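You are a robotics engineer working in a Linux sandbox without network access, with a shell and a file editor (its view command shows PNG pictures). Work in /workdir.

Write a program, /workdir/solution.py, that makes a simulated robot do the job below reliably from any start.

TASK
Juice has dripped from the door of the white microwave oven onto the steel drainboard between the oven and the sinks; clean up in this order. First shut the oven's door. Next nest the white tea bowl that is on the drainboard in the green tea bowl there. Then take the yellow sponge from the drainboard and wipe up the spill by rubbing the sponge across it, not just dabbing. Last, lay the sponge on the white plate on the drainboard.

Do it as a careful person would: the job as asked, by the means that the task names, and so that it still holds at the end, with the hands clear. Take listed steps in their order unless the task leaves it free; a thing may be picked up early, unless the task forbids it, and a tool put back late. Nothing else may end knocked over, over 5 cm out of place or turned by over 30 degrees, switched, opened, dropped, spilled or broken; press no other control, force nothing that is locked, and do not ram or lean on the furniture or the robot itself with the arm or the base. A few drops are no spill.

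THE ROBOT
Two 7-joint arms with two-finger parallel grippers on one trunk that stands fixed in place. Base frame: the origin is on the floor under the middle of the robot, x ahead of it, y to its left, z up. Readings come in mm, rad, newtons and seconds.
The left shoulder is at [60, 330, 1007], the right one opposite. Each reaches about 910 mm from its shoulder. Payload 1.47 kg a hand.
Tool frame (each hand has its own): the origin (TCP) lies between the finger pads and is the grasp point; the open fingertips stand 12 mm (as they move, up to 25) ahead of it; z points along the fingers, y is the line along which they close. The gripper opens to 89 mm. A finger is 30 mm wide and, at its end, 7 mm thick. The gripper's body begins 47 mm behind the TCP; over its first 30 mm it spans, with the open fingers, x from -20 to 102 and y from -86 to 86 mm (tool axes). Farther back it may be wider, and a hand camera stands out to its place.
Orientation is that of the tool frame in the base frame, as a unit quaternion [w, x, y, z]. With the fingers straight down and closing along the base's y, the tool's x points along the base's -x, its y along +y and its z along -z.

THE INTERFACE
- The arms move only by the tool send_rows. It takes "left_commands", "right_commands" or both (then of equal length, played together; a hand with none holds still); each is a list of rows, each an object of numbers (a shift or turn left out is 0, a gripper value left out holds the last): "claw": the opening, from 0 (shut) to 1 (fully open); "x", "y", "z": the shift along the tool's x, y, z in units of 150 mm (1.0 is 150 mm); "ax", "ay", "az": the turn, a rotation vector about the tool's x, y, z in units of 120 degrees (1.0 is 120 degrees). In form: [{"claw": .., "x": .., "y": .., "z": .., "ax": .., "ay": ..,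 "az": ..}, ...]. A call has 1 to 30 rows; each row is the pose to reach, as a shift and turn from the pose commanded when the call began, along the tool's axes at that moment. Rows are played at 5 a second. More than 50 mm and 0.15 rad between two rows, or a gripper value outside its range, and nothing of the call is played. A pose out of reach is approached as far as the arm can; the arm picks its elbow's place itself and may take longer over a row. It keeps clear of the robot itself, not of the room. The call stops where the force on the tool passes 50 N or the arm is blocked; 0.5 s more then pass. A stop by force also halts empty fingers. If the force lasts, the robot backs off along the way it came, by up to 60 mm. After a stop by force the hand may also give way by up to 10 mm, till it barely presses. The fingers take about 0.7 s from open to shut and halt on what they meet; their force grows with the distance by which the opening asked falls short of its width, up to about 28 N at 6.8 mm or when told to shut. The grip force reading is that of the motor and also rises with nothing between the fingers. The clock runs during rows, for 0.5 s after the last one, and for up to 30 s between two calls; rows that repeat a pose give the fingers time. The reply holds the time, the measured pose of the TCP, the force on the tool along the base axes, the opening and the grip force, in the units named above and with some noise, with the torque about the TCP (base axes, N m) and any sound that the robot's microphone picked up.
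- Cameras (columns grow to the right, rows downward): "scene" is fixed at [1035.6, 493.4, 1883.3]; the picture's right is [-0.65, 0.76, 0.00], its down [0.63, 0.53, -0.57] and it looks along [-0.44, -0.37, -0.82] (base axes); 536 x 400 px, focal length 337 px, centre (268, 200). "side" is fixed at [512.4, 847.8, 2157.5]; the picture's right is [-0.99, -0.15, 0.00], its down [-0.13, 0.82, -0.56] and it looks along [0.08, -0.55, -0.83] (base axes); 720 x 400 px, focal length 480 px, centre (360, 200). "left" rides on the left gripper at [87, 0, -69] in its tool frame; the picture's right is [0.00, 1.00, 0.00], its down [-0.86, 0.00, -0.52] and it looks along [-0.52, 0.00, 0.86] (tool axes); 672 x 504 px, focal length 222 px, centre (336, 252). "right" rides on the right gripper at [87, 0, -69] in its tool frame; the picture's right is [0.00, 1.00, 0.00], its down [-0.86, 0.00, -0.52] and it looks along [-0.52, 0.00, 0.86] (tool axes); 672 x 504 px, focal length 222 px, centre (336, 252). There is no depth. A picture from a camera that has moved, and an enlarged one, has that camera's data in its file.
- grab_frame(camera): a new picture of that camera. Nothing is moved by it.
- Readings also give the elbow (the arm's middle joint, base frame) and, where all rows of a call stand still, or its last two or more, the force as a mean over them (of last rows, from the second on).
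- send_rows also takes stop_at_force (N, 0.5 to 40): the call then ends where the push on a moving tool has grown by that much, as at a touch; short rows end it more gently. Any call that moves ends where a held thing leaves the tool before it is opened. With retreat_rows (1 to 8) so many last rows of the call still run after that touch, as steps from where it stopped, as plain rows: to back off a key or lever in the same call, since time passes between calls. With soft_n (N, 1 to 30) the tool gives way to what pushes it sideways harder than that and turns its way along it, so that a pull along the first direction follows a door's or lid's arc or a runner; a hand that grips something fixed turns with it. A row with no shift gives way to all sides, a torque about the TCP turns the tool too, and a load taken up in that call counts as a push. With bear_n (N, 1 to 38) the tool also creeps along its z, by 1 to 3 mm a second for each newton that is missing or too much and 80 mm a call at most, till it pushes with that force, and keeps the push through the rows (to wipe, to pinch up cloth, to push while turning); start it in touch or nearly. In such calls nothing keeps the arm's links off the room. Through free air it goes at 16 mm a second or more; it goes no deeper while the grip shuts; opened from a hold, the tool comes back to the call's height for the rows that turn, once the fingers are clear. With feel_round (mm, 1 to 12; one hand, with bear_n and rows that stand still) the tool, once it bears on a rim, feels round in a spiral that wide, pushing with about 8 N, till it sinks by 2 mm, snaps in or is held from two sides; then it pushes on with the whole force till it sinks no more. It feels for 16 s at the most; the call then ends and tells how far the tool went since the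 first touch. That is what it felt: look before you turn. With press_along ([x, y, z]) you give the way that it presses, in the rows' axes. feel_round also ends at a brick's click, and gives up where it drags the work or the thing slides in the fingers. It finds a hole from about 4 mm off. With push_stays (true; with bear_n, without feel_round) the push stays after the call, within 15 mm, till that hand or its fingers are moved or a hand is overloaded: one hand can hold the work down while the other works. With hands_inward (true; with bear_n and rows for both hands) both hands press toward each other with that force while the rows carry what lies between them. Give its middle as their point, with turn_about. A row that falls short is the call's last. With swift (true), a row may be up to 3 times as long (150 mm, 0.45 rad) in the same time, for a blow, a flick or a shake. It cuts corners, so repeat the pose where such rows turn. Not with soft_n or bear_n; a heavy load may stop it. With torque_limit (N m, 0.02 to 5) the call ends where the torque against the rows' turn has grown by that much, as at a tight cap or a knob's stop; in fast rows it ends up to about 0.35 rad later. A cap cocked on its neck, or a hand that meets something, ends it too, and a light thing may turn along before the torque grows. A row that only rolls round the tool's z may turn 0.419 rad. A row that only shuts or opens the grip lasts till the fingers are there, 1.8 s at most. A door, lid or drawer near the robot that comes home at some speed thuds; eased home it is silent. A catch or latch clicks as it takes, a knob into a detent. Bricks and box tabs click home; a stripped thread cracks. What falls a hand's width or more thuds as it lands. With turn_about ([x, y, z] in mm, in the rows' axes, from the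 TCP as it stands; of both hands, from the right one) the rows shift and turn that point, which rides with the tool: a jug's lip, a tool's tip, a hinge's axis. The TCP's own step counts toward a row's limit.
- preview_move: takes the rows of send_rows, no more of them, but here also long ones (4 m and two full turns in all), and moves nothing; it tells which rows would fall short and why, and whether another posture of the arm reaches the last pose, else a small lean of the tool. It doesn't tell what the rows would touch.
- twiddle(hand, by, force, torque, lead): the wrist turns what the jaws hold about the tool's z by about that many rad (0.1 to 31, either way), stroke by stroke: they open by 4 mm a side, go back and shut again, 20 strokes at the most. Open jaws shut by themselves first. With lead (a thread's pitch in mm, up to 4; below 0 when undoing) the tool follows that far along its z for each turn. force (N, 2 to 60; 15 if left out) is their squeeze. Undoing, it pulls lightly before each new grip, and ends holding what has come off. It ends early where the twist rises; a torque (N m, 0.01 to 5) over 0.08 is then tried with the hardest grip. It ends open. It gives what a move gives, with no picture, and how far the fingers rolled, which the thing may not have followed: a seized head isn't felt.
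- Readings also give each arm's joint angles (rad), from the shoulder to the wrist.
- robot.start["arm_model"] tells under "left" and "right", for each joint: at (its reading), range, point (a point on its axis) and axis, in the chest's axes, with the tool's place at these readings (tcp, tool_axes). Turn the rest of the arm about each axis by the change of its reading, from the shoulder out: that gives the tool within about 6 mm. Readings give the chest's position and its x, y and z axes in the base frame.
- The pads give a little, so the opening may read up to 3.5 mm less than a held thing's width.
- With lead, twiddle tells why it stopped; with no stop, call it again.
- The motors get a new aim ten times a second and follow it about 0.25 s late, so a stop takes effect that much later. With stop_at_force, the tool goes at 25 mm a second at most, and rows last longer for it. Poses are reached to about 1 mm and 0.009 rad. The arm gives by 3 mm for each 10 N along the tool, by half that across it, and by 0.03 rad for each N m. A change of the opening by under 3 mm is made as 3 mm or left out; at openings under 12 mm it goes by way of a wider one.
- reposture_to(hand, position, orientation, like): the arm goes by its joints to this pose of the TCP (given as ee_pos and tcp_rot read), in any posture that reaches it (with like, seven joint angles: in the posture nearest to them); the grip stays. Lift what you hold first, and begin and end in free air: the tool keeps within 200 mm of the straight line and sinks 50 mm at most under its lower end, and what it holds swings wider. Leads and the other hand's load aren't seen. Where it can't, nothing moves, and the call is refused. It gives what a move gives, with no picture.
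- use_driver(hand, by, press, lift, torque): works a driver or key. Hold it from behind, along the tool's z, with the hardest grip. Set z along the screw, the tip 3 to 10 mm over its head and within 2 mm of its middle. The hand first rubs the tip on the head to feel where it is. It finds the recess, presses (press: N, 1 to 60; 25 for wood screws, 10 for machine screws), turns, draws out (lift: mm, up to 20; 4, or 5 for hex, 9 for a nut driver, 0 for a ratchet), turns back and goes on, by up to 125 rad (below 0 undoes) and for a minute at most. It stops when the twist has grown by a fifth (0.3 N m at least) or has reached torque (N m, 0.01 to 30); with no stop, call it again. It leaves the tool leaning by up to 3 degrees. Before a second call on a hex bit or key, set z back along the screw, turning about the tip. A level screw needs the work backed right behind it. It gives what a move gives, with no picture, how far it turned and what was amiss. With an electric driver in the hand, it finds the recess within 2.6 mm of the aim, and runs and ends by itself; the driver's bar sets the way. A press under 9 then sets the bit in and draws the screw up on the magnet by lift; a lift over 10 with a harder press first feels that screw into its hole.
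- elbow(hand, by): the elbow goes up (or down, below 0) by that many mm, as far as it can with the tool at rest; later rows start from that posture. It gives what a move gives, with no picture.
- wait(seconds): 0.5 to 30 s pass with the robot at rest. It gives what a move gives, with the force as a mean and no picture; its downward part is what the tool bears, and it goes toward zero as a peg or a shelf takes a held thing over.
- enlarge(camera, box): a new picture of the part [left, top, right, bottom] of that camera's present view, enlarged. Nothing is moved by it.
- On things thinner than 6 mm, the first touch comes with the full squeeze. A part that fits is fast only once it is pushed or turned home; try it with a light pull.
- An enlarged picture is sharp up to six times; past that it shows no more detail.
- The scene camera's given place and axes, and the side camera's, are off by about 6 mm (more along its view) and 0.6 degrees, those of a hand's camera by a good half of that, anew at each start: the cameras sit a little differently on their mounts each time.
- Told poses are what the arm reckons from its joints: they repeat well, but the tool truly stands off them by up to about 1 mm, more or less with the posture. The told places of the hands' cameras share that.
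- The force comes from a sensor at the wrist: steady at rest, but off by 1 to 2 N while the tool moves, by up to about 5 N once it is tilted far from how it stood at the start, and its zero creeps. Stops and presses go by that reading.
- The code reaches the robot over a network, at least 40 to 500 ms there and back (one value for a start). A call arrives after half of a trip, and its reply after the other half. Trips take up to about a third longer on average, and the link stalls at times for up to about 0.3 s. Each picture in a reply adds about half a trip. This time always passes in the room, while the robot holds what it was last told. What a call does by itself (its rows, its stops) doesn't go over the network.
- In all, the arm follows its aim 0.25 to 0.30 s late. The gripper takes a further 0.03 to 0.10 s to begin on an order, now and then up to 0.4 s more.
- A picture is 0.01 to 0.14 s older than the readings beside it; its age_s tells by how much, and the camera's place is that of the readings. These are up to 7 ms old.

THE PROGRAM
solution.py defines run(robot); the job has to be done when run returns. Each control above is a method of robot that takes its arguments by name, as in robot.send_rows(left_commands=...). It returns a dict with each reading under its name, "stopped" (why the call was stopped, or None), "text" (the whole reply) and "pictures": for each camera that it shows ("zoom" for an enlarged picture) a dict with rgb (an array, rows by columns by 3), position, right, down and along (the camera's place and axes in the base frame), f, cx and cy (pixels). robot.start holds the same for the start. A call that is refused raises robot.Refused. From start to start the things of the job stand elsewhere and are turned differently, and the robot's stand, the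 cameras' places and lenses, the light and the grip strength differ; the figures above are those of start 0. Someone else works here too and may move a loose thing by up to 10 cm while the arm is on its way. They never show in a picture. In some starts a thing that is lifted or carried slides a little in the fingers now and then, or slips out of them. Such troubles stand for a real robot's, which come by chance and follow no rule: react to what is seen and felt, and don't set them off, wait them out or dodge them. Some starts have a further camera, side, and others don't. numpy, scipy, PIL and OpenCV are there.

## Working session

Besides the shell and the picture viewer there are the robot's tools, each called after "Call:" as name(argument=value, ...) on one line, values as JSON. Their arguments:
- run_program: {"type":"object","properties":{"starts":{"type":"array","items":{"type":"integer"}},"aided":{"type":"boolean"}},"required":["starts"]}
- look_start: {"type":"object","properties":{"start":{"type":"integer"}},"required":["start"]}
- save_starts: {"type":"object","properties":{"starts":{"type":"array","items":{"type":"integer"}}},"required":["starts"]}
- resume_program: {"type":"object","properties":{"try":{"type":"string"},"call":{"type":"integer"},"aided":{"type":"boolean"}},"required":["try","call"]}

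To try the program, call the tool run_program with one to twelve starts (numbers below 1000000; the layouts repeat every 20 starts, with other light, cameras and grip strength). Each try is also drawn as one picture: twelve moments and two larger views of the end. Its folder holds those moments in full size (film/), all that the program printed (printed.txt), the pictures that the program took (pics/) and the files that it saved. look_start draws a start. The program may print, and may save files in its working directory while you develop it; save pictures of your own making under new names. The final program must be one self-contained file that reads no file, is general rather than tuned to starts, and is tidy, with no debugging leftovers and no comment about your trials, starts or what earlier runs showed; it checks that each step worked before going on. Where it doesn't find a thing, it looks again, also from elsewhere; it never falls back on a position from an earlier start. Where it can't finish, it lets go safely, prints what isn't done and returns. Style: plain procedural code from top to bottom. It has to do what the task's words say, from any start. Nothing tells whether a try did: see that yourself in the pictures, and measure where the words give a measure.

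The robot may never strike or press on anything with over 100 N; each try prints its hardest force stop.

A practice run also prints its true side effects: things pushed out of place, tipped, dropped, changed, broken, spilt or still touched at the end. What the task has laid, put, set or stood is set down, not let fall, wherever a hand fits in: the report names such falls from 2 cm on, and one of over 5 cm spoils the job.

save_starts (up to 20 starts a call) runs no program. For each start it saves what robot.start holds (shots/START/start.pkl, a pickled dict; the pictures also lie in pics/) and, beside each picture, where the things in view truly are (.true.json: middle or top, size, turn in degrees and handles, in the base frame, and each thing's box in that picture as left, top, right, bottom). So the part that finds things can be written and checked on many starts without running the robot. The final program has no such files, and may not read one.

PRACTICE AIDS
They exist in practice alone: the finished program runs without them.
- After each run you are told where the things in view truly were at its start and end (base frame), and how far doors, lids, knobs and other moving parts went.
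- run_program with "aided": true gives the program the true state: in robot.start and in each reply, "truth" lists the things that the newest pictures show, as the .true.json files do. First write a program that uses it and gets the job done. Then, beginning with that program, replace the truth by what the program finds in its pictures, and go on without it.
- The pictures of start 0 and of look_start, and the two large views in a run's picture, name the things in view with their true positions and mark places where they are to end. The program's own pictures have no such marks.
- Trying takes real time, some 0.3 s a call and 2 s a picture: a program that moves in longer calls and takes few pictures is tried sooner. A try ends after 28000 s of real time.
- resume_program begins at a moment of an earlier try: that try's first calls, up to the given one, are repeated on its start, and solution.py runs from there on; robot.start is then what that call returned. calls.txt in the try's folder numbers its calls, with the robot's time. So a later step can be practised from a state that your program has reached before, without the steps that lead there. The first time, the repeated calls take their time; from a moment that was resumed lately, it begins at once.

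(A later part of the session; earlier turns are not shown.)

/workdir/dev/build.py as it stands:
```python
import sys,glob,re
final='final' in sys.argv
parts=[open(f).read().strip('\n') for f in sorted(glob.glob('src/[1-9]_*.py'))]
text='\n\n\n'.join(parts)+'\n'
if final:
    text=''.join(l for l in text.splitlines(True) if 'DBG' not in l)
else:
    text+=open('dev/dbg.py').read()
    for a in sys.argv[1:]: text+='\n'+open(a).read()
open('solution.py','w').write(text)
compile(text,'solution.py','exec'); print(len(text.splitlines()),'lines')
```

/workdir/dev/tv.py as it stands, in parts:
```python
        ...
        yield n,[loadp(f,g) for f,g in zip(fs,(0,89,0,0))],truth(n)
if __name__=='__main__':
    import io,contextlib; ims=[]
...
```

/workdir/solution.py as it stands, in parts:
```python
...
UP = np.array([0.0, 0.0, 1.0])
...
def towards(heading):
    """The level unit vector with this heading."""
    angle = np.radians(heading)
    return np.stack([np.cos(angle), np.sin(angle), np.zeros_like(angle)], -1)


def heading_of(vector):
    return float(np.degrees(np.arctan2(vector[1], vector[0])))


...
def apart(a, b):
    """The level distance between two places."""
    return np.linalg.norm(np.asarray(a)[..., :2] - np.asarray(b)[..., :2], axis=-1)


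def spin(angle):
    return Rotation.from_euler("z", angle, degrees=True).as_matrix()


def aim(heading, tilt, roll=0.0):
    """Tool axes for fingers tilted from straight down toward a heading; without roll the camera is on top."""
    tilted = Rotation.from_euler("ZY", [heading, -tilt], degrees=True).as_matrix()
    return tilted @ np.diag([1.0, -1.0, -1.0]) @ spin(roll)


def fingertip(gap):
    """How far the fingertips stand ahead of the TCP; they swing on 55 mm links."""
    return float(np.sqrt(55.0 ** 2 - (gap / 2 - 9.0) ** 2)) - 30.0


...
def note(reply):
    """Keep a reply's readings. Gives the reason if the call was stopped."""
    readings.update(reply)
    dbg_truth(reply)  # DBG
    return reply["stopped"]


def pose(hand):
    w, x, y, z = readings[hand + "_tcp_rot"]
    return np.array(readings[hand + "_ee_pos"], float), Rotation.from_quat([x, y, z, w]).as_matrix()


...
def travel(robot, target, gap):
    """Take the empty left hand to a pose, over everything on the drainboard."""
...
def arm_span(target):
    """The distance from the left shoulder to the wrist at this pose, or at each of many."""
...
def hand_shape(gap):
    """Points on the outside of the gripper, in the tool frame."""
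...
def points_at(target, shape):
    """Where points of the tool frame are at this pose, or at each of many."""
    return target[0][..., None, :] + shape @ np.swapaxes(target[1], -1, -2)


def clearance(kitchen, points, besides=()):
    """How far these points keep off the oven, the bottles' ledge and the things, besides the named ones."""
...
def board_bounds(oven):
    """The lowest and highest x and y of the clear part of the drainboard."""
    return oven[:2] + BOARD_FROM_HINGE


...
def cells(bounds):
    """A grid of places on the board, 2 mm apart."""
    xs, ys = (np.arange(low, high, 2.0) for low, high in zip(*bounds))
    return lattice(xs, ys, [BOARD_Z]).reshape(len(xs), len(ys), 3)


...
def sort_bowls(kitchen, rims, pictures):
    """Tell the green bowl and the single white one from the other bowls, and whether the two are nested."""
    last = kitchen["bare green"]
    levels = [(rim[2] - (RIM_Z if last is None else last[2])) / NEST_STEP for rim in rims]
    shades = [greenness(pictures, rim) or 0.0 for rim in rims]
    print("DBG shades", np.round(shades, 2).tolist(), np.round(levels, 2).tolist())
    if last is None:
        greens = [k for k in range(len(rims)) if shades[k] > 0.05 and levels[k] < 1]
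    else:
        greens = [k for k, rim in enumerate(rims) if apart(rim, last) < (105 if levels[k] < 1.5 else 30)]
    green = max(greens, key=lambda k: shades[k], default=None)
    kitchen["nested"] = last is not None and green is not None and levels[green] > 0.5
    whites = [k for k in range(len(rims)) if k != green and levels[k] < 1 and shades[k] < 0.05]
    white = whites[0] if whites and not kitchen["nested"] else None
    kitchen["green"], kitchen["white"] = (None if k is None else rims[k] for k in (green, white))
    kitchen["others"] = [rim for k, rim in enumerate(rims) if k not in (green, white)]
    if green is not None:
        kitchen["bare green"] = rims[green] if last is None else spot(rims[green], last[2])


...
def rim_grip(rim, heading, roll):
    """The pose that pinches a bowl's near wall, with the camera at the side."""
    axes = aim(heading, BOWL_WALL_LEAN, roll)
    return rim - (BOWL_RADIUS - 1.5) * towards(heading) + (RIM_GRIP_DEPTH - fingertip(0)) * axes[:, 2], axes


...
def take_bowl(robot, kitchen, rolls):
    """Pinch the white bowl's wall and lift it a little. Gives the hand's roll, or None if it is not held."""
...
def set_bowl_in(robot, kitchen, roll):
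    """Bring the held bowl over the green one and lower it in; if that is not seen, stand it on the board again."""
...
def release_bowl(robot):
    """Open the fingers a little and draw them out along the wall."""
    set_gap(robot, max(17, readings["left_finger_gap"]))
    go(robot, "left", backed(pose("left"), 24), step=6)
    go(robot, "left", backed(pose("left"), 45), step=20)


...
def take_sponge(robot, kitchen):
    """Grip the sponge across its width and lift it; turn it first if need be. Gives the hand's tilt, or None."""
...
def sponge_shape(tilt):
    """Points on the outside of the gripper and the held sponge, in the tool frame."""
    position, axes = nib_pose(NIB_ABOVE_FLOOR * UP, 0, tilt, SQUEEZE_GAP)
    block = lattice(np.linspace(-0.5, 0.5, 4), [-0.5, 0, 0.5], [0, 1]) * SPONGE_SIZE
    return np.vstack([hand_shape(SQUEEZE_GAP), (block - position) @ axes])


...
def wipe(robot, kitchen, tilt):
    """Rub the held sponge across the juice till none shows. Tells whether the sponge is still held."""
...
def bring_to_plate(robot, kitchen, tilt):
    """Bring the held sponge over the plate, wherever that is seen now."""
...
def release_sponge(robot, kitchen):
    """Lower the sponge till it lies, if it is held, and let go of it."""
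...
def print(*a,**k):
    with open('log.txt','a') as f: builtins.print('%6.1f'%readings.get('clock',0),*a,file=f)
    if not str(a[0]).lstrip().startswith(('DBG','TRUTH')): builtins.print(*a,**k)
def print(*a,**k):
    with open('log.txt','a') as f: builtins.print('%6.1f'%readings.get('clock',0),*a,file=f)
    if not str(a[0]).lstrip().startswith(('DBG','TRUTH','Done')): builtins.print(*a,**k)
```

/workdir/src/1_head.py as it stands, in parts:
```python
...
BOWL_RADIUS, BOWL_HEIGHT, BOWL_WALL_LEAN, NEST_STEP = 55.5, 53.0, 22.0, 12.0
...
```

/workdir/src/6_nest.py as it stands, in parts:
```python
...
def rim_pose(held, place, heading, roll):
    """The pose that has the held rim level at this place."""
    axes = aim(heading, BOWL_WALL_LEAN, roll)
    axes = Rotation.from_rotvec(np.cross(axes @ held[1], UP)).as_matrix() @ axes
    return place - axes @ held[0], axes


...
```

```bash
cd /workdir && grep -h "DBG oven" runs/019_start110/log.txt | head -2; grep -h "DBG juice" runs/019_start110/log.txt | head -1; python3 dev/build.py final >/dev/null && cat > dev/mock.py <<'E'
import sys,numpy as np,importlib.util,collections,multiprocessing as mp
from scipy.spatial.transform import Rotation as R
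def load():
    sp=importlib.util.spec_from_file_location('s','/workdir/solution.py'); s=importlib.util.module_from_spec(sp); sp.loader.exec_module(s); return s
class Refused(Exception): pass
def one(seed):
    s=load(); rng=np.random.default_rng(seed); ev=[]
    hy=rng.choice([-98,-148,-198,-248.]); oven=np.array([716,hy,0,0,0.]); o=np.array([0,hy+148,0])
    spill=np.array([717,22,850.])+o
    while True:
        g=np.array([rng.uniform(705,900),rng.uniform(125,260),903])+o
        w=np.array([rng.uniform(530,710),rng.uniform(-45,190),903])+o
        p=np.array([rng.uniform(590,705),rng.uniform(270,465),878])+o
        sp=np.array([880,370,867.5])+o
        if s.apart(g,w)>150 and s.apart(g,p)>175 and s.apart(w,p)>175 and s.apart(g,sp)>130 and s.apart(g,spill)>125 and s.apart(w,spill)>115: break
    move_what=rng.integers(6); a=rng.uniform(0,360); d=s.towards(a)*rng.uniform(40,100)
    def ok(g,w,p,sp):
        lo,hi=s.board_bounds(oven)
        inb=lambda q,m:(q[:2]>lo+m).all() and (q[:2]<hi-m).all()
        return s.apart(g,w)>125 and s.apart(g,p)>165 and s.apart(w,p)>165 and s.apart(g,sp)>120 and s.apart(w,sp)>120 and s.apart(p,sp)>160 and s.apart(g,spill)>105 and s.apart(p,spill)>150 and s.apart(sp,spill)>100 and inb(g,50) and inb(w,40) and inb(p,80) and inb(sp,45) and min(s.apart(q,np.array([960,0,0])+o) for q in (g,w,sp))>125
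    L=[g,w,p,sp]
    if move_what<4:
        M=list(L); M[move_what]=M[move_what]+d
        if ok(*M): L=M
        else: move_what=9
    g,w,p,sp=L
    k=dict(oven=oven,white=w,green=g,plate=p,sponge=(sp,s.spin(90+rng.normal(0,4)+(rng.uniform(-30,30) if move_what==3 else 0))),others=[np.array([960,0,927.])+o],nested=False)
    k['bare green']=g
    J=s.cells(np.array([spill[:2]-48,spill[:2]+48])).reshape(-1,3); J=J[np.hypot((J[:,0]-spill[0])/48,(J[:,1]-spill[1])/44)<1]
    k['juice']=J; k['spill']=np.array([spill[:2]-72,spill[:2]+70]); st=dict(J=J,load=None,minc=99,where='')
    class Rob:
        Refused=Refused
        p=np.array([530,300,1180.]); A=s.aim(0,38); gap=0.; grip=0
        def reply(r,stopped=None):
            x,y,z,w_=R.from_matrix(r.A).as_quat()
            return dict(left_ee_pos=r.p,left_tcp_rot=[w_,x,y,z],left_finger_gap=r.gap,left_grasp_force=r.grip,left_contact_force=[0,0,0],stopped=stopped,text='')
        def send_rows(r,left_commands,**kw):
            p0,A0=r.p,r.A; assert len(left_commands)<=30
            for c in left_commands:
                q=p0+A0@np.array([c[a] for a in 'xyz'])*150; B=A0@R.from_rotvec(np.radians(120)*np.array([c[a] for a in ('ax','ay','az')])).as_matrix()
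                if np.linalg.norm(q-r.p)>50 or R.from_matrix(r.A.T@B).magnitude()>0.15: raise Refused('step')
                if s.arm_span((q,B))>646 or s.arm_span((q,B))<200: ev.append('reach '+st['where']); break
                r.p,r.A=q,B
                if 'claw' in c:
                    r.gap=c['claw']*89; r.grip=0
                    if r.gap==0 and st['where']=='bowl': r.gap=4.4
                    if abs(r.gap-40)<.1 and len(left_commands)==3 and c['x']==c['z']==0: r.grip=6
                if r.grip:
                    nib=q+B@[-15,0,s.fingertip(40)]
                    if nib[2]<860:
                        ah=s.towards(s.heading_of(B[:,2])); dd=st['J']-nib
                        st['J']=st['J'][~((abs(dd@ah)<44)&(abs(dd@np.cross([0,0,1],ah))<22))]
                    c_=s.clearance(k,s.points_at((q,B),s.sponge_shape(st.get('tilt',40))),('plate',))
                else: c_=s.clearance(k,s.points_at((q,B),s.hand_shape(r.gap)),('white','green','sponge','plate') if st['where']=='bowl' else ('sponge','plate'))
                if c_<2: ev.append('close %s'%st['where'])
                st['minc']=min(st['minc'],c_)
            return r.reply()
    r=Rob(); s.note(r.reply())
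    s.look=lambda *a:None; s.see_rim=lambda *a:0.; s.see_sponge=lambda *a:0.; s.hide_sponge=lambda *a:None
    def held(pic):
        n=s.rim_grip(np.zeros(3),0,90*np.sign(-s.pose('left')[1][2,1])); return -n[0]@n[1],s.UP@n[1]
    s.held_rim=held
    def sj(k_,pics): k_['juice']=st['J']; st['looked']=1; return 1.
    s.see_juice=sj
    c0=s.carry
    def carry(*a):
        x=c0(*a)
        if x: ev.append('carry %s %s'%(x,st['where']))
        return x
    s.carry=carry
    try:
        st['where']='bowl'; roll=s.take_bowl(r,k,(90,-90))
        if roll is None: ev.append('no bowl')
        s.set_bowl_in(r,k,roll)
        rim=s.points_at(s.pose('left'),held(0)[0][None])[0]
        if s.apart(rim,g)>3: ev.append('nest off %d'%s.apart(rim,g))
        s.release_bowl(r); k['green']=g+12*s.UP
        st['where']='travel'; s.travel(r,(np.array([530,hy+446,1180]),s.aim(0,38)),0)
        st['where']='take'; tilt=s.take_sponge(r,k); st['tilt']=tilt
        if tilt is None: ev.append('no sponge')
        else:
            st['where']='wipe'; s.wipe(r,k,tilt)
            if len(st['J']): ev.append('juice left %d'%(10*(len(st['J'])//10)))
            if 'looked' not in st: ev.append('no look')
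            st['where']='plate'; s.bring_to_plate(r,k,tilt); s.release_sponge(r,k)
            st['where']='travel'; s.travel(r,(np.array([450,hy+276,1100]),s.aim(0,55)),0)
    except (s.Unfinished,Refused) as e: ev.append('EXC %s %s'%(e,st['where']))
    return seed,int(move_what),sorted(set(ev)),[np.round((q-o)[:2]).tolist() for q in L],hy,round(float(st['minc']),1)
if __name__=='__main__':
    with mp.Pool() as P: out=P.map(one,range(int(sys.argv[1]),int(sys.argv[2])),chunksize=2)
    bad=[x for x in out if x[2]]
    print(len(out),'layouts;',len(bad),'with events; moved:',collections.Counter(x[1] for x in out))
    for x in bad[:45]: print(x)
E
nproc; time OMP_NUM_THREADS=1 OPENBLAS_NUM_THREADS=1 python3 dev/mock.py 0 120
```

```text
  13.2 DBG oven [(array([ 725.8, -145.7,    0. ,   30. ,   -0.4]), 0.93)]
  42.6 DBG oven [(array([ 725. , -145.3,    0.1,    0.2,    0.1]), 0.91)]
  62.5 DBG juice 2727 0.99 [[647.7873261491063, -47.7021609245308], [787.7873261491063, 92.2978390754692]]
2
120 layouts; 120 with events; moved: Counter({9: 35, 5: 27, 4: 22, 3: 12, 2: 10, 1: 9, 0: 5})
(0, 9, ['close take'], [[847.0, 198.0], [698.0, 147.0], [590.0, 437.0], [880.0, 370.0]], np.float64(-248.0), -34.0)
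(1, 3, ['close take'], [[785.0, 199.0], [535.0, 132.0], [652.0, 334.0], [894.0, 313.0]], np.float64(-148.0), -34.0)
(2, 1, ['close take'], [[821.0, 241.0], [527.0, 166.0], [661.0, 432.0], [880.0, 370.0]], np.float64(-248.0), -34.0)
(3, 0, ['close take', 'nest off 9'], [[878.0, 163.0], [569.0, 150.0], [666.0, 403.0], [880.0, 370.0]], np.float64(-248.0), -34.0)
(4, 5, ['close take'], [[805.0, 257.0], [545.0, 98.0], [633.0, 426.0], [880.0, 370.0]], np.float64(-198.0), -33.6)
(5, 4, ['close take'], [[863.0, 195.0], [581.0, -32.0], [634.0, 350.0], [880.0, 370.0]], np.float64(-198.0), -34.0)
(6, 3, ['close take'], [[772.0, 175.0], [597.0, 187.0], [663.0, 401.0], [841.0, 441.0]], np.float64(-148.0), -32.1)
(7, 9, ['close take'], [[880.0, 230.0], [571.0, 26.0], [690.0, 271.0], [880.0, 370.0]], np.float64(-248.0), -34.0)
(8, 9, ['close take', 'nest off 13'], [[898.0, 168.0], [672.0, 159.0], [635.0, 355.0], [880.0, 370.0]], np.float64(-198.0), -34.0)
(9, 5, ['close take'], [[884.0, 129.0], [609.0, 69.0], [597.0, 271.0], [880.0, 370.0]], np.float64(-148.0), -34.0)
(10, 5, ['close take'], [[745.0, 237.0], [557.0, 76.0], [606.0, 404.0], [880.0, 370.0]], np.float64(-248.0), -34.0)
(11, 9, ['close take'], [[812.0, 257.0], [567.0, 85.0], [646.0, 339.0], [880.0, 370.0]], np.float64(-98.0), -34.0)
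(12, 1, ['close take', 'nest off 10'], [[890.0, 151.0], [633.0, 99.0], [617.0, 401.0], [880.0, 370.0]], np.float64(-198.0), -34.0)
(13, 5, ['close take'], [[872.0, 234.0], [577.0, -27.0], [699.0, 390.0], [880.0, 370.0]], np.float64(-248.0), -34.0)
(14, 4, ['close take'], [[845.0, 188.0], [633.0, 130.0], [597.0, 396.0], [880.0, 370.0]], np.float64(-98.0), -34.0)
(15, 4, ['close take'], [[864.0, 171.0], [538.0, 89.0], [607.0, 410.0], [880.0, 370.0]], np.float64(-248.0), -34.0)
(16, 9, ['close take'], [[789.0, 138.0], [593.0, 101.0], [592.0, 441.0], [880.0, 370.0]], np.float64(-198.0), -34.0)
(17, 5, ['close take'], [[736.0, 200.0], [596.0, 6.0], [634.0, 353.0], [880.0, 370.0]], np.float64(-198.0), -34.0)
(18, 2, ['close take'], [[845.0, 163.0], [545.0, 183.0], [594.0, 364.0], [880.0, 370.0]], np.float64(-248.0), -34.0)
(19, 2, ['close take', 'nest off 3'], [[886.0, 162.0], [541.0, 28.0], [616.0, 408.0], [880.0, 370.0]], np.float64(-198.0), -34.0)
(20, 1, ['close take', 'nest off 12'], [[897.0, 219.0], [649.0, 125.0], [621.0, 329.0], [880.0, 370.0]], np.float64(-248.0), -34.0)
(21, 4, ['close take'], [[823.0, 221.0], [546.0, 103.0], [703.0, 353.0], [880.0, 370.0]], np.float64(-148.0), -34.0)
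(22, 2, ['close take', 'nest off 10'], [[868.0, 132.0], [630.0, 98.0], [570.0, 410.0], [880.0, 370.0]], np.float64(-248.0), -34.0)
(23, 4, ['close take'], [[830.0, 142.0], [550.0, 109.0], [688.0, 309.0], [880.0, 370.0]], np.float64(-98.0), -34.0)
(24, 9, ['close take'], [[784.0, 203.0], [621.0, 88.0], [656.0, 440.0], [880.0, 370.0]], np.float64(-148.0), -34.0)
(25, 9, ['close take'], [[705.0, 154.0], [596.0, -45.0], [612.0, 463.0], [880.0, 370.0]], np.float64(-198.0), -34.0)
(26, 9, ['close take'], [[738.0, 200.0], [562.0, 74.0], [629.0, 458.0], [880.0, 370.0]], np.float64(-248.0), -34.0)
(27, 4, ['close take'], [[882.0, 166.0], [594.0, 132.0], [621.0, 424.0], [880.0, 370.0]], np.float64(-98.0), -34.0)
(28, 5, ['close take'], [[878.0, 228.0], [536.0, -33.0], [628.0, 441.0], [880.0, 370.0]], np.float64(-198.0), -34.0)
(29, 0, ['close take'], [[774.0, 223.0], [578.0, -15.0], [592.0, 347.0], [880.0, 370.0]], np.float64(-248.0), -34.0)
(30, 9, ['close take'], [[789.0, 137.0], [637.0, 139.0], [690.0, 334.0], [880.0, 370.0]], np.float64(-98.0), -34.0)
(31, 5, ['close take', 'nest off 6'], [[899.0, 203.0], [556.0, 118.0], [669.0, 437.0], [880.0, 370.0]], np.float64(-198.0), -34.0)
(32, 9, ['close take'], [[817.0, 176.0], [588.0, 116.0], [702.0, 459.0], [880.0, 370.0]], np.float64(-248.0), -34.0)
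(33, 2, ['close take'], [[816.0, 248.0], [576.0, 93.0], [581.0, 404.0], [880.0, 370.0]], np.float64(-248.0), -34.0)
(34, 9, ['close take'], [[880.0, 195.0], [704.0, 169.0], [668.0, 418.0], [880.0, 370.0]], np.float64(-98.0), -34.0)
(35, 9, ['close take'], [[882.0, 234.0], [693.0, 146.0], [609.0, 461.0], [880.0, 370.0]], np.float64(-98.0), -34.0)
(36, 1, ['close take'], [[783.0, 246.0], [641.0, 77.0], [649.0, 374.0], [880.0, 370.0]], np.float64(-148.0), -34.0)
(37, 4, ['close take'], [[706.0, 170.0], [534.0, 153.0], [603.0, 341.0], [880.0, 370.0]], np.float64(-98.0), -34.0)
(38, 2, ['close take'], [[758.0, 142.0], [584.0, -21.0], [680.0, 387.0], [880.0, 370.0]], np.float64(-98.0), -34.0)
(39, 3, ['close take'], [[810.0, 143.0], [585.0, 91.0], [681.0, 299.0], [893.0, 466.0]], np.float64(-248.0), -34.0)
(40, 4, ['close take'], [[789.0, 174.0], [579.0, 101.0], [621.0, 352.0], [880.0, 370.0]], np.float64(-198.0), -34.0)
(41, 5, ['close take'], [[855.0, 142.0], [679.0, 155.0], [630.0, 370.0], [880.0, 370.0]], np.float64(-198.0), -34.0)
(42, 4, ['close take'], [[865.0, 185.0], [571.0, 85.0], [597.0, 431.0], [880.0, 370.0]], np.float64(-98.0), -34.0)
(43, 9, ['close take'], [[759.0, 182.0], [531.0, 28.0], [699.0, 433.0], [880.0, 370.0]], np.float64(-198.0), -34.0)
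(44, 9, ['close take'], [[886.0, 222.0], [534.0, 142.0], [694.0, 372.0], [880.0, 370.0]], np.float64(-198.0), -34.0)
real	0m49.916s
user	1m36.979s
sys	0m0.194s
```

```bash
cd /workdir && sed -i "s/s.sponge_shape(st.get('tilt',40))),('plate',))/s.sponge_shape(st.get('tilt',40))),('plate','sponge'))/; s/oven=np.array(\[716,hy,0,0,0.\])/oven=np.array([726,hy+2.5,0,0,0.])/; s/for q in L\],hy,/for q in L],int(hy),/" dev/mock.py && time OMP_NUM_THREADS=1 OPENBLAS_NUM_THREADS=1 python3 dev/mock.py 0 400
```

```text
400 layouts; 30 with events; moved: Counter({9: 110, 5: 76, 4: 74, 3: 41, 1: 34, 2: 34, 0: 31})
(3, 0, ['nest off 9'], [[878.0, 163.0], [569.0, 150.0], [666.0, 403.0], [880.0, 370.0]], -248, 22.1)
(8, 9, ['nest off 13'], [[898.0, 168.0], [672.0, 159.0], [635.0, 355.0], [880.0, 370.0]], -198, 19.9)
(12, 1, ['nest off 10'], [[890.0, 151.0], [633.0, 99.0], [617.0, 401.0], [880.0, 370.0]], -198, 23.5)
(19, 2, ['nest off 3'], [[886.0, 162.0], [541.0, 28.0], [616.0, 408.0], [880.0, 370.0]], -198, 20.1)
(20, 1, ['nest off 12'], [[897.0, 219.0], [649.0, 125.0], [621.0, 329.0], [880.0, 370.0]], -248, 19.8)
(22, 9, ['nest off 10'], [[868.0, 132.0], [630.0, 98.0], [596.0, 363.0], [880.0, 370.0]], -248, 14.5)
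(31, 5, ['nest off 6'], [[899.0, 203.0], [556.0, 118.0], [669.0, 437.0], [880.0, 370.0]], -198, 20.9)
(55, 4, ['nest off 9'], [[875.0, 154.0], [571.0, 71.0], [677.0, 407.0], [880.0, 370.0]], -248, 22.5)
(59, 3, ['nest off 5'], [[866.0, 141.0], [598.0, -1.0], [608.0, 271.0], [926.0, 362.0]], -248, 16.8)
(76, 4, ['nest off 12'], [[894.0, 155.0], [593.0, -1.0], [597.0, 333.0], [880.0, 370.0]], -198, 23.6)
(141, 4, ['nest off 13'], [[899.0, 125.0], [563.0, 82.0], [659.0, 345.0], [880.0, 370.0]], -148, 19.6)
(143, 9, ['nest off 17'], [[895.0, 193.0], [648.0, 121.0], [691.0, 345.0], [880.0, 370.0]], -248, 25.9)
(156, 9, ['nest off 4'], [[860.0, 126.0], [592.0, -3.0], [667.0, 440.0], [880.0, 370.0]], -248, 10.7)
(165, 9, ['nest off 21'], [[899.0, 142.0], [640.0, 113.0], [612.0, 424.0], [880.0, 370.0]], -198, 20.6)
(166, 4, ['nest off 20'], [[882.0, 140.0], [578.0, 128.0], [603.0, 366.0], [880.0, 370.0]], -248, 27.6)
(167, 0, ['nest off 13'], [[864.0, 113.0], [558.0, 142.0], [633.0, 343.0], [880.0, 370.0]], -248, 7.3)
(220, 5, ['nest off 6'], [[895.0, 240.0], [559.0, 28.0], [620.0, 433.0], [880.0, 370.0]], -248, 24.2)
(224, 9, ['nest off 14'], [[886.0, 172.0], [563.0, 11.0], [696.0, 324.0], [880.0, 370.0]], -248, 18.9)
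(227, 2, ['nest off 4'], [[894.0, 142.0], [562.0, 44.0], [667.0, 414.0], [880.0, 370.0]], -148, 19.0)
(229, 5, ['nest off 11'], [[884.0, 126.0], [584.0, 101.0], [635.0, 406.0], [880.0, 370.0]], -198, 18.9)
(243, 9, ['nest off 8'], [[889.0, 208.0], [564.0, 118.0], [643.0, 408.0], [880.0, 370.0]], -248, 21.7)
(246, 9, ['nest off 16'], [[894.0, 143.0], [561.0, 188.0], [617.0, 444.0], [880.0, 370.0]], -198, 19.2)
(267, 3, ['nest off 3'], [[886.0, 163.0], [558.0, -21.0], [601.0, 384.0], [857.0, 329.0]], -198, 21.2)
(279, 0, ['nest off 51'], [[930.0, 141.0], [562.0, -1.0], [627.0, 353.0], [880.0, 370.0]], -198, 31.0)
(319, 1, ['nest off 5'], [[873.0, 164.0], [547.0, -39.0], [631.0, 400.0], [880.0, 370.0]], -248, 18.2)
(329, 1, ['nest off 5'], [[887.0, 159.0], [544.0, -16.0], [650.0, 439.0], [880.0, 370.0]], -198, 21.4)
(362, 0, ['nest off 3'], [[874.0, 121.0], [546.0, 73.0], [665.0, 438.0], [880.0, 370.0]], -198, 11.2)
(368, 1, ['nest off 10'], [[895.0, 221.0], [646.0, 151.0], [594.0, 342.0], [880.0, 370.0]], -248, 18.8)
(374, 0, ['nest off 37'], [[925.0, 229.0], [587.0, 13.0], [680.0, 392.0], [880.0, 370.0]], -248, 17.8)
(381, 4, ['nest off 10'], [[881.0, 170.0], [562.0, -28.0], [615.0, 340.0], [880.0, 370.0]], -248, 20.7)
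real	2m50.479s
user	5m38.459s
sys	0m0.181s
```

```bash
cd /workdir && python3 - <<'E'
def sub(f,a,b):
    t=open(f).read(); assert t.count(a)==1,(f,a,t.count(a)); open(f,'w').write(t.replace(a,b))
sub('src/6_nest.py','''    """The pose that has the held rim level at this place."""
    axes = aim(heading, BOWL_WALL_LEAN, roll)
    axes = Rotation.from_rotvec(np.cross(axes @ held[1], UP)).as_matrix() @ axes
    return place - axes @ held[0], axes
''','''    """The pose that has the held rim at this place: level, or leaning as little as the arm's reach needs."""
    axes = aim(heading, BOWL_WALL_LEAN, roll)
    level = Rotation.from_rotvec(np.cross(axes @ held[1], UP)).as_matrix() @ axes
    for lean in range(12):
        axes = Rotation.from_rotvec(-lean * towards(heading + 90), degrees=True).as_matrix() @ level
        target = place - axes @ held[0], axes
        if arm_span(target) < LONGEST_SPAN:
            break
    return target
''')
E
python3 dev/build.py final && OMP_NUM_THREADS=1 OPENBLAS_NUM_THREADS=1 python3 dev/mock.py 0 300
cat > dev/tlean.py <<'E'
_set=set_bowl_in
def set_bowl_in(robot,kitchen,roll):
    global LONGEST_SPAN,EASY_SPAN
    keep=LONGEST_SPAN,EASY_SPAN
    LONGEST_SPAN,EASY_SPAN=643.-CUT,(215.,638.-CUT)
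    _set(robot,kitchen,roll)
    print('DBG lean',np.degrees(np.arccos(-pose('left')[1][2,2]))-22)
    LONGEST_SPAN,EASY_SPAN=keep
CUT=32
def wipe_and_lay(robot,kitchen): pass
E
python3 dev/build.py dev/tlean.py
```

```text
1264 lines
300 layouts; 1 with events; moved: Counter({9: 85, 5: 63, 4: 55, 3: 32, 2: 25, 0: 21, 1: 19})
(279, 0, ['nest off 10'], [[930.0, 141.0], [562.0, -1.0], [627.0, 353.0], [880.0, 370.0]], -198, 31.0)
1319 lines
```

Call:
run_program(starts=[76,67,81], aided=true)

```text
start 76: the program ran to its end; ended at 111 s after 59 calls; force stops 0; side effects: none; picture: runs/020_start76/film.png
truly, at the start (base frame, mm): microwave door middle [650.0, -353.0, 946.0], turned to 30.0 degrees (shut 0.0, open 100.0); tea bowl middle [568.0, -88.0, 877.0], turned 28.0 degrees; tea bowl middle [886.0, 180.0, 877.0], turned 80.0 degrees; sponge middle [880.0, 320.0, 868.0]; plate middle [604.0, 335.0, 864.0], turned 152.0 degrees; microwave power dial middle [710.0, -599.0, 999.0], turned to 180.0 degrees (shut 0.0, open 180.0)
truly, at the end (base frame, mm): microwave door middle [738.0, -369.0, 946.0], turned to -0.0 degrees (shut 0.0, open 100.0); tea bowl middle [886.0, 179.0, 889.0], turned 52.0 degrees; tea bowl middle [886.0, 179.0, 877.0], turned 80.0 degrees; sponge middle [880.0, 320.0, 868.0]; plate middle [604.0, 335.0, 864.0], turned 152.0 degrees; microwave power dial middle [710.0, -599.0, 999.0], turned to 180.0 degrees (shut 0.0, open 180.0)
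truly, parts that move: microwave door turns from 0 (shut) to 100 (open) degrees: 30 at the start, -0 to 30 on the way, -0 at the end; microwave power dial turns from 0 (shut) to 180 (open) degrees: 180 at the start, 180 to 180 on the way, 180 at the end; water heater switch turns from 0 (shut) to 90 (open) degrees: 0 at the start, 0 to 0 on the way, 0 at the end; microwave timer dial turns from 0 (shut) to 300 (open) degrees: 0 at the start, 0 to 0 on the way, 0 at the end; microwave turntable turns from 0 (shut) to 90 (open) degrees: 0 at the start, 0 to 0 on the way, 0 at the end; samovar switch turns from 0 (shut) to 90 (open) degrees: 0 at the start, 0 to 0 on the way, 0 at the end; samovar tap key turns from 0 (shut) to 90 (open) degrees: 0 at the start, 0 to 0 on the way, 0 at the end; glasswasher start button slides from 0 (shut) to 2 (open) mm: -0 at the start, -0 to -0 on the way, -0 at the end

start 67: the program ran to its end; ended at 98 s after 63 calls; force stops 0; side effects: none; picture: runs/020_start67/film.png
truly, at the start (base frame, mm): microwave door middle [650.0, -253.0, 946.0], turned to 30.0 degrees (shut 0.0, open 100.0); tea bowl middle [614.0, 175.0, 877.0], turned 76.0 degrees; tea bowl middle [893.0, 223.0, 877.0], turned -76.0 degrees; sponge middle [880.0, 420.0, 868.0]; plate middle [696.0, 468.0, 864.0], turned -172.0 degrees; microwave power dial middle [710.0, -499.0, 999.0], turned to 180.0 degrees (shut 0.0, open 180.0); samovar tap key middle [770.0, -780.0, 1053.0], turned to 0.0 degrees (shut 0.0, open 90.0); microwave timer dial middle [710.0, -499.0, 902.0], turned to 0.0 degrees (shut 0.0, open 300.0); filled tea ball middle [540.0, -930.0, 837.0], turned 180.0 degrees; samovar drip tray middle [690.0, -780.0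, 811.0], turned -90.0 degrees; samovar switch middle [804.0, -713.0, 857.0], turned to 0.0 degrees (shut 0.0, open 90.0)
truly, at the end (base frame, mm): microwave door middle [738.0, -269.0, 946.0], turned to -0.0 degrees (shut 0.0, open 100.0); tea bowl middle [892.0, 222.0, 891.0], turned 84.0 degrees; tea bowl middle [893.0, 223.0, 877.0], turned -76.0 degrees; sponge middle [880.0, 420.0, 868.0]; plate middle [696.0, 468.0, 864.0], turned -172.0 degrees; microwave power dial middle [710.0, -499.0, 999.0], turned to 180.0 degrees (shut 0.0, open 180.0); microwave timer dial middle [710.0, -499.0, 902.0], turned to 0.0 degrees (shut 0.0, open 300.0)
truly, parts that move: microwave door turns from 0 (shut) to 100 (open) degrees: 30 at the start, 0 to 30 on the way, -0 at the end; microwave power dial turns from 0 (shut) to 180 (open) degrees: 180 at the start, 180 to 180 on the way, 180 at the end; samovar tap key turns from 0 (shut) to 90 (open) degrees: 0 at the start, 0 to 0 on the way, 0 at the end; microwave timer dial turns from 0 (shut) to 300 (open) degrees: 0 at the start, 0 to 0 on the way, 0 at the end; samovar switch turns from 0 (shut) to 90 (open) degrees: 0 at the start, 0 to 0 on the way, 0 at the end; microwave turntable turns from 0 (shut) to 90 (open) degrees: 0 at the start, 0 to 0 on the way, 0 at the end; glasswasher start button slides from 0 (shut) to 2 (open) mm: -0 at the start, -0 to -0 on the way, -0 at the end; spray bottle trigger turns from 0 (shut) to 20 (open) degrees: -0 at the start, -0 to -0 on the way, -0 at the end

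start 81: the program ran to its end; ended at 89 s after 56 calls; force stops 0; side effects: none; picture: runs/020_start81/film.png
truly, at the start (base frame, mm): microwave door middle [650.0, -303.0, 946.0], turned to 30.0 degrees (shut 0.0, open 100.0); tea bowl middle [705.0, 185.0, 877.0], turned 169.0 degrees; tea bowl middle [886.0, 190.0, 877.0], turned 2.0 degrees; sponge middle [880.0, 370.0, 868.0]; plate middle [593.0, 388.0, 864.0], turned -95.0 degrees; microwave power dial middle [710.0, -549.0, 999.0], turned to 180.0 degrees (shut 0.0, open 180.0); microwave timer dial middle [710.0, -549.0, 902.0], turned to 0.0 degrees (shut 0.0, open 300.0)
truly, at the end (base frame, mm): microwave door middle [738.0, -319.0, 946.0], turned to -0.0 degrees (shut 0.0, open 100.0); tea bowl middle [886.0, 190.0, 890.0], turned 171.0 degrees; tea bowl middle [888.0, 189.0, 877.0], turned 2.0 degrees; sponge middle [880.0, 370.0, 868.0]; plate middle [593.0, 388.0, 864.0], turned -95.0 degrees; microwave power dial middle [710.0, -549.0, 999.0], turned to 180.0 degrees (shut 0.0, open 180.0)
truly, parts that move: microwave door turns from 0 (shut) to 100 (open) degrees: 30 at the start, -0 to 30 on the way, -0 at the end; microwave power dial turns from 0 (shut) to 180 (open) degrees: 180 at the start, 180 to 180 on the way, 180 at the end; microwave timer dial turns from 0 (shut) to 300 (open) degrees: 0 at the start, 0 to 0 on the way, 0 at the end; microwave turntable turns from 0 (shut) to 90 (open) degrees: 0 at the start, 0 to 0 on the way, 0 at the end; samovar switch turns from 0 (shut) to 90 (open) degrees: 0 at the start, 0 to 0 on the way, 0 at the end; samovar tap key turns from 0 (shut) to 90 (open) degrees: 0 at the start, 0 to 0 on the way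, 0 at the end; glasswasher start button slides from 0 (shut) to 2 (open) mm: -0 at the start, -0 to -0 on the way, -0 at the end; glasswasher program dial turns from 0 (shut) to 240 (open) degrees: 0 at the start, 0 to 0 on the way, 0 at the end
```

```bash
cd /workdir && for d in runs/020*; do echo == $d; grep -E "carry|short|lean|inside|held|stopped|Done|Not|Beginning|true|TRUTH.*bowl" $d/log.txt | tail -16| cut -c1-200; done
```

```text
== runs/020_start67
  68.3    TRUTH t 68.3 tea bowl [960.0, 49.0, 877.0] yaw -157.0 tilt 0 tcp [547. 192. 937.]
  75.6    TRUTH t 75.6 tea bowl [622.0, 122.0, 877.0] yaw 72.0 tilt 2 tcp [569. 141. 910.]
  76.8    TRUTH t 76.8 tea bowl [620.0, 122.0, 894.0] yaw 72.0 tilt 1 tcp [568. 141. 928.]
  76.8 DBG held [618.3 120.  919.6   2.1  -0.7] 0.99 off [2.4 2.3 0.9] 4.2
  76.8 DBG carry 0 [631. 172. 928.] [695. 202. 928.]
  79.4    TRUTH t 79.4 tea bowl [750.0, 193.0, 893.0] yaw 85.0 tilt 1 tcp [695. 202. 927.]
  79.4 DBG held [747.6 192.  920.   -0.3   0.6] 0.92 off [ 2.6  3.3 -0.8] 4.2
  82.1    TRUTH t 82.1 tea bowl [892.0, 222.0, 939.0] yaw 85.0 tilt 6 tcp [832. 231. 967.]
  82.1 DBG held [887.2 221.6 964.8  -0.4  -6. ] 1.0 off [2.3 2.2 0.7] 4.2
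  84.9    TRUTH t 84.9 tea bowl [894.0, 222.0, 902.0] yaw 84.0 tilt 5 tcp [835. 231. 931.]
  84.9 DBG inside [835.4 231.4 931.1] [836.6 231.1 930.7] [ 0.3  0.4 -0.5]
  84.9 DBG lean 5.615889403178183
  86.3    TRUTH t 86.3 tea bowl [892.0, 222.0, 891.0] yaw 84.0 tilt 1 tcp [836. 231. 931.]
  89.1 DBG true [([892.0, 222.0, 891.0], 1), ([893.0, 223.0, 877.0], 0)]
  95.5 Done: nest the tea bowls
  95.5 Done: wipe up the juice and lay the sponge on the plate
== runs/020_start76
  81.3    TRUTH t 81.3 tea bowl [960.0, -51.0, 877.0] yaw -157.0 tilt 0 tcp [521. -51. 910.]
  83.2    TRUTH t 83.2 tea bowl [565.0, -87.0, 877.0] yaw 27.0 tilt 1 tcp [521. -51. 911.]
  84.6    TRUTH t 84.6 tea bowl [565.0, -87.0, 892.0] yaw 27.0 tilt 1 tcp [521. -51. 928.]
  84.6 DBG held [564.  -87.6 917.3   1.1  -1.1] 0.99 off [0.9 1.6 2.6] 6.8
  84.6 DBG carry 0 [611.  28. 929.] [701. 107. 929.]
  88.6    TRUTH t 88.6 tea bowl [759.0, 108.0, 892.0] yaw 69.0 tilt 3 tcp [702. 106. 930.]
  88.6 DBG held [757.1 108.5 918.2  -2.7  -0.1] 0.98 off [1.2 3.2 4.1] 6.8
  91.8    TRUTH t 91.8 tea bowl [884.0, 176.0, 940.0] yaw 54.0 tilt 6 tcp [824. 188. 971.]
  91.8 DBG held [879.6 176.1 965.6  -0.9  -6.4] 0.99 off [1.3 2.8 4.5] 6.8
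  95.5    TRUTH t 95.5 tea bowl [889.0, 179.0, 898.0] yaw 54.0 tilt 5 tcp [830. 191. 930.]
  95.5 DBG inside [829.5 191.4 929.8] [828.4 190.9 930.3] [-0.6  0.1 -1.2]
  95.5 DBG lean 5.24860211498822
  97.2    TRUTH t 97.2 tea bowl [886.0, 179.0, 889.0] yaw 52.0 tilt 1 tcp [829. 191. 930.]
 100.7 DBG true [([886.0, 179.0, 889.0], 1), ([886.0, 179.0, 877.0], 0)]
 107.9 Done: nest the tea bowls
 107.9 Done: wipe up the juice and lay the sponge on the plate
== runs/020_start81
  62.1    TRUTH t 62.1 tea bowl [960.0, 0.0, 889.0] yaw 59.0 tilt 0 tcp [626. 201. 975.]
  62.1    TRUTH t 62.1 tea bowl [960.0, -1.0, 877.0] yaw -157.0 tilt 0 tcp [626. 201. 975.]
  68.4    TRUTH t 68.4 tea bowl [702.0, 184.0, 895.0] yaw 168.0 tilt 1 tcp [648. 195. 929.]
  68.4 DBG held [701.3 181.3 920.9   0.8  -0.2] 0.99 off [1.8 1.6 0.7] 7.8
  68.4 DBG carry 0 [668. 197. 929.] [688. 200. 927.]
  70.2    TRUTH t 70.2 tea bowl [743.0, 190.0, 893.0] yaw 170.0 tilt 0 tcp [687. 199. 926.]
  70.2 DBG held [741.5 187.6 918.7  -0.   -0.1] 0.97 off [2.  1.7 0.4] 7.8
  72.8    TRUTH t 72.8 tea bowl [884.0, 189.0, 942.0] yaw 170.0 tilt 7 tcp [825. 200. 969.]
  72.8 DBG held [880.4 187.9 966.9  -1.1  -6.6] 0.99 off [2.2 1.6 1.4] 7.8
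  75.6    TRUTH t 75.6 tea bowl [888.0, 188.0, 902.0] yaw 170.0 tilt 5 tcp [830. 199. 931.]
  75.6 DBG inside [829.8 198.7 930.6] [829.6 198.7 930.5] [ 0.4 -0.2 -0.7]
  75.6 DBG lean 5.2887247511691555
  77.0    TRUTH t 77.0 tea bowl [886.0, 190.0, 890.0] yaw 171.0 tilt 3 tcp [830. 199. 930.]
  80.0 DBG true [([886.0, 190.0, 890.0], 3), ([888.0, 189.0, 877.0], 0)]
  86.2 Done: nest the tea bowls
  86.2 Done: wipe up the juice and lay the sponge on the plate
```

```bash
cd /workdir && python3 dev/build.py dev/fault.py
```

```text
1343 lines
```

Call:
run_program(starts=[70,64,77,88], aided=true)

```text
start 70: the program ran to its end; ended at 170 s after 100 calls; force stops 0; side effects: none; picture: runs/021_start70/film.png
truly, at the start (base frame, mm): microwave door middle [650.0, -303.0, 946.0], turned to 30.0 degrees (shut 0.0, open 100.0); tea bowl middle [593.0, 137.0, 877.0], turned -148.0 degrees; tea bowl middle [757.0, 213.0, 877.0], turned -85.0 degrees; sponge middle [880.0, 370.0, 868.0]; plate middle [618.0, 433.0, 864.0], turned -30.0 degrees; microwave power dial middle [710.0, -548.0, 999.0], turned to 180.0 degrees (shut 0.0, open 180.0); microwave timer dial middle [710.0, -548.0, 902.0], turned to 0.0 degrees (shut 0.0, open 300.0)
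truly, at the end (base frame, mm): microwave door middle [738.0, -319.0, 946.0], turned to -0.0 degrees (shut 0.0, open 100.0); tea bowl middle [761.0, 214.0, 891.0], turned -137.0 degrees; tea bowl middle [760.0, 214.0, 877.0], turned -82.0 degrees; sponge middle [616.0, 434.0, 877.0]; plate middle [618.0, 433.0, 864.0], turned -30.0 degrees; microwave power dial middle [710.0, -548.0, 999.0], turned to 180.0 degrees (shut 0.0, open 180.0)
truly, parts that move: microwave door turns from 0 (shut) to 100 (open) degrees: 30 at the start, -0 to 30 on the way, -0 at the end; microwave power dial turns from 0 (shut) to 180 (open) degrees: 180 at the start, 180 to 180 on the way, 180 at the end; microwave timer dial turns from 0 (shut) to 300 (open) degrees: 0 at the start, 0 to 0 on the way, 0 at the end; microwave turntable turns from 0 (shut) to 90 (open) degrees: 0 at the start, 0 to 0 on the way, 0 at the end; samovar switch turns from 0 (shut) to 90 (open) degrees: 0 at the start, 0 to 0 on the way, 0 at the end; samovar tap key turns from 0 (shut) to 90 (open) degrees: 0 at the start, 0 to 0 on the way, 0 at the end; glasswasher start button slides from 0 (shut) to 2 (open) mm: -0 at the start, -0 to -0 on the way, -0 at the end; glasswasher program dial turns from 0 (shut) to 240 (open) degrees: 0 at the start, 0 to 0 on the way, 0 at the end

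start 64: the program ran to its end; ended at 277 s after 143 calls; force stops 0; side effects: none; picture: runs/021_start64/film.png
truly, at the start (base frame, mm): microwave door middle [650.0, -303.0, 946.0], turned to 30.0 degrees (shut 0.0, open 100.0); tea bowl middle [570.0, -10.0, 877.0], turned 40.0 degrees; tea bowl middle [830.0, 160.0, 877.0], turned -102.0 degrees; sponge middle [880.0, 370.0, 868.0]; plate middle [617.0, 459.0, 864.0], turned -1.0 degrees; microwave power dial middle [710.0, -549.0, 999.0], turned to 180.0 degrees (shut 0.0, open 180.0)
truly, at the end (base frame, mm): microwave door middle [738.0, -319.0, 946.0], turned to -0.0 degrees (shut 0.0, open 100.0); tea bowl middle [848.0, 153.0, 889.0], turned 70.0 degrees; tea bowl middle [849.0, 153.0, 877.0], turned -114.0 degrees; sponge middle [617.0, 460.0, 877.0]; plate middle [617.0, 459.0, 864.0], turned -1.0 degrees; microwave power dial middle [710.0, -549.0, 999.0], turned to 180.0 degrees (shut 0.0, open 180.0)
truly, parts that move: microwave door turns from 0 (shut) to 100 (open) degrees: 30 at the start, -0 to 30 on the way, -0 at the end; microwave power dial turns from 0 (shut) to 180 (open) degrees: 180 at the start, 180 to 180 on the way, 180 at the end; microwave timer dial turns from 0 (shut) to 300 (open) degrees: 0 at the start, 0 to 0 on the way, 0 at the end; microwave turntable turns from 0 (shut) to 90 (open) degrees: 0 at the start, 0 to 0 on the way, 0 at the end; samovar switch turns from 0 (shut) to 90 (open) degrees: 0 at the start, 0 to 0 on the way, 0 at the end; samovar tap key turns from 0 (shut) to 90 (open) degrees: 0 at the start, 0 to 0 on the way, 0 at the end; glasswasher start button slides from 0 (shut) to 2 (open) mm: -0 at the start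, -0 to -0 on the way, -0 at the end; glasswasher program dial turns from 0 (shut) to 240 (open) degrees: 0 at the start, 0 to 0 on the way, 0 at the end

start 77: the program ran to its end; ended at 247 s after 136 calls; force stops 0; side effects: washed piala was pushed out of place; dish soap was pushed out of place; picture: runs/021_start77/film.png
truly, at the start (base frame, mm): microwave door middle [650.0, -303.0, 946.0], turned to 30.0 degrees (shut 0.0, open 100.0); tea bowl middle [578.0, 122.0, 877.0], turned 147.0 degrees; tea bowl middle [846.0, 226.0, 877.0], turned -174.0 degrees; sponge middle [880.0, 370.0, 868.0]; plate middle [614.0, 393.0, 864.0], turned -145.0 degrees; microwave power dial middle [710.0, -549.0, 999.0], turned to 180.0 degrees (shut 0.0, open 180.0); microwave timer dial middle [710.0, -549.0, 902.0], turned to 0.0 degrees (shut 0.0, open 300.0)
truly, at the end (base frame, mm): microwave door middle [738.0, -319.0, 946.0], turned to -0.0 degrees (shut 0.0, open 100.0); tea bowl middle [801.0, 225.0, 877.0], turned 161.0 degrees; tea bowl middle [1048.0, 307.0, 878.0], turned -169.0 degrees; sponge middle [614.0, 393.0, 877.0]; plate middle [614.0, 393.0, 864.0], turned -145.0 degrees; microwave power dial middle [710.0, -549.0, 999.0], turned to 180.0 degrees (shut 0.0, open 180.0)
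truly, parts that move: microwave door turns from 0 (shut) to 100 (open) degrees: 30 at the start, -0 to 30 on the way, -0 at the end; microwave power dial turns from 0 (shut) to 180 (open) degrees: 180 at the start, 180 to 180 on the way, 180 at the end; microwave timer dial turns from 0 (shut) to 300 (open) degrees: 0 at the start, 0 to 0 on the way, 0 at the end; microwave turntable turns from 0 (shut) to 90 (open) degrees: 0 at the start, 0 to 0 on the way, 0 at the end; samovar switch turns from 0 (shut) to 90 (open) degrees: 0 at the start, 0 to 0 on the way, 0 at the end; samovar tap key turns from 0 (shut) to 90 (open) degrees: 0 at the start, 0 to 0 on the way, 0 at the end; glasswasher start button slides from 0 (shut) to 2 (open) mm: -0 at the start, -0 to -0 on the way, -0 at the end; glasswasher program dial turns from 0 (shut) to 240 (open) degrees: 0 at the start, 0 to 0 on the way, 0 at the end
NEST FAILED not found: green

start 88: the program ran to its end; ended at 294 s after 135 calls; force stops 0; side effects: none; picture: runs/021_start88/film.png
truly, at the start (base frame, mm): microwave door middle [650.0, -353.0, 946.0], turned to 30.0 degrees (shut 0.0, open 100.0); tea bowl middle [597.0, 80.0, 877.0], turned 47.0 degrees; tea bowl middle [799.0, 94.0, 877.0], turned 107.0 degrees; sponge middle [880.0, 320.0, 868.0]; plate middle [659.0, 351.0, 864.0], turned -152.0 degrees; microwave power dial middle [710.0, -599.0, 999.0], turned to 180.0 degrees (shut 0.0, open 180.0)
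truly, at the end (base frame, mm): microwave door middle [738.0, -369.0, 946.0], turned to -0.0 degrees (shut 0.0, open 100.0); tea bowl middle [797.0, 95.0, 891.0], turned 59.0 degrees; tea bowl middle [799.0, 94.0, 877.0], turned 107.0 degrees; sponge middle [659.0, 351.0, 877.0]; plate middle [659.0, 351.0, 864.0], turned -152.0 degrees; microwave power dial middle [710.0, -599.0, 999.0], turned to 180.0 degrees (shut 0.0, open 180.0)
truly, parts that move: microwave door turns from 0 (shut) to 100 (open) degrees: 30 at the start, -0 to 30 on the way, -0 at the end; microwave power dial turns from 0 (shut) to 180 (open) degrees: 180 at the start, 180 to 180 on the way, 180 at the end; microwave timer dial turns from 0 (shut) to 300 (open) degrees: 0 at the start, 0 to 0 on the way, 0 at the end; microwave turntable turns from 0 (shut) to 90 (open) degrees: 0 at the start, 0 to 0 on the way, 0 at the end; samovar switch turns from 0 (shut) to 90 (open) degrees: 0 at the start, 0 to 0 on the way, 0 at the end; samovar tap key turns from 0 (shut) to 90 (open) degrees: 0 at the start, 0 to 0 on the way, 0 at the end; glasswasher start button slides from 0 (shut) to 2 (open) mm: -0 at the start, -0 to -0 on the way, -0 at the end; glasswasher program dial turns from 0 (shut) to 240 (open) degrees: 0 at the start, 0 to 0 on the way, 0 at the end
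```

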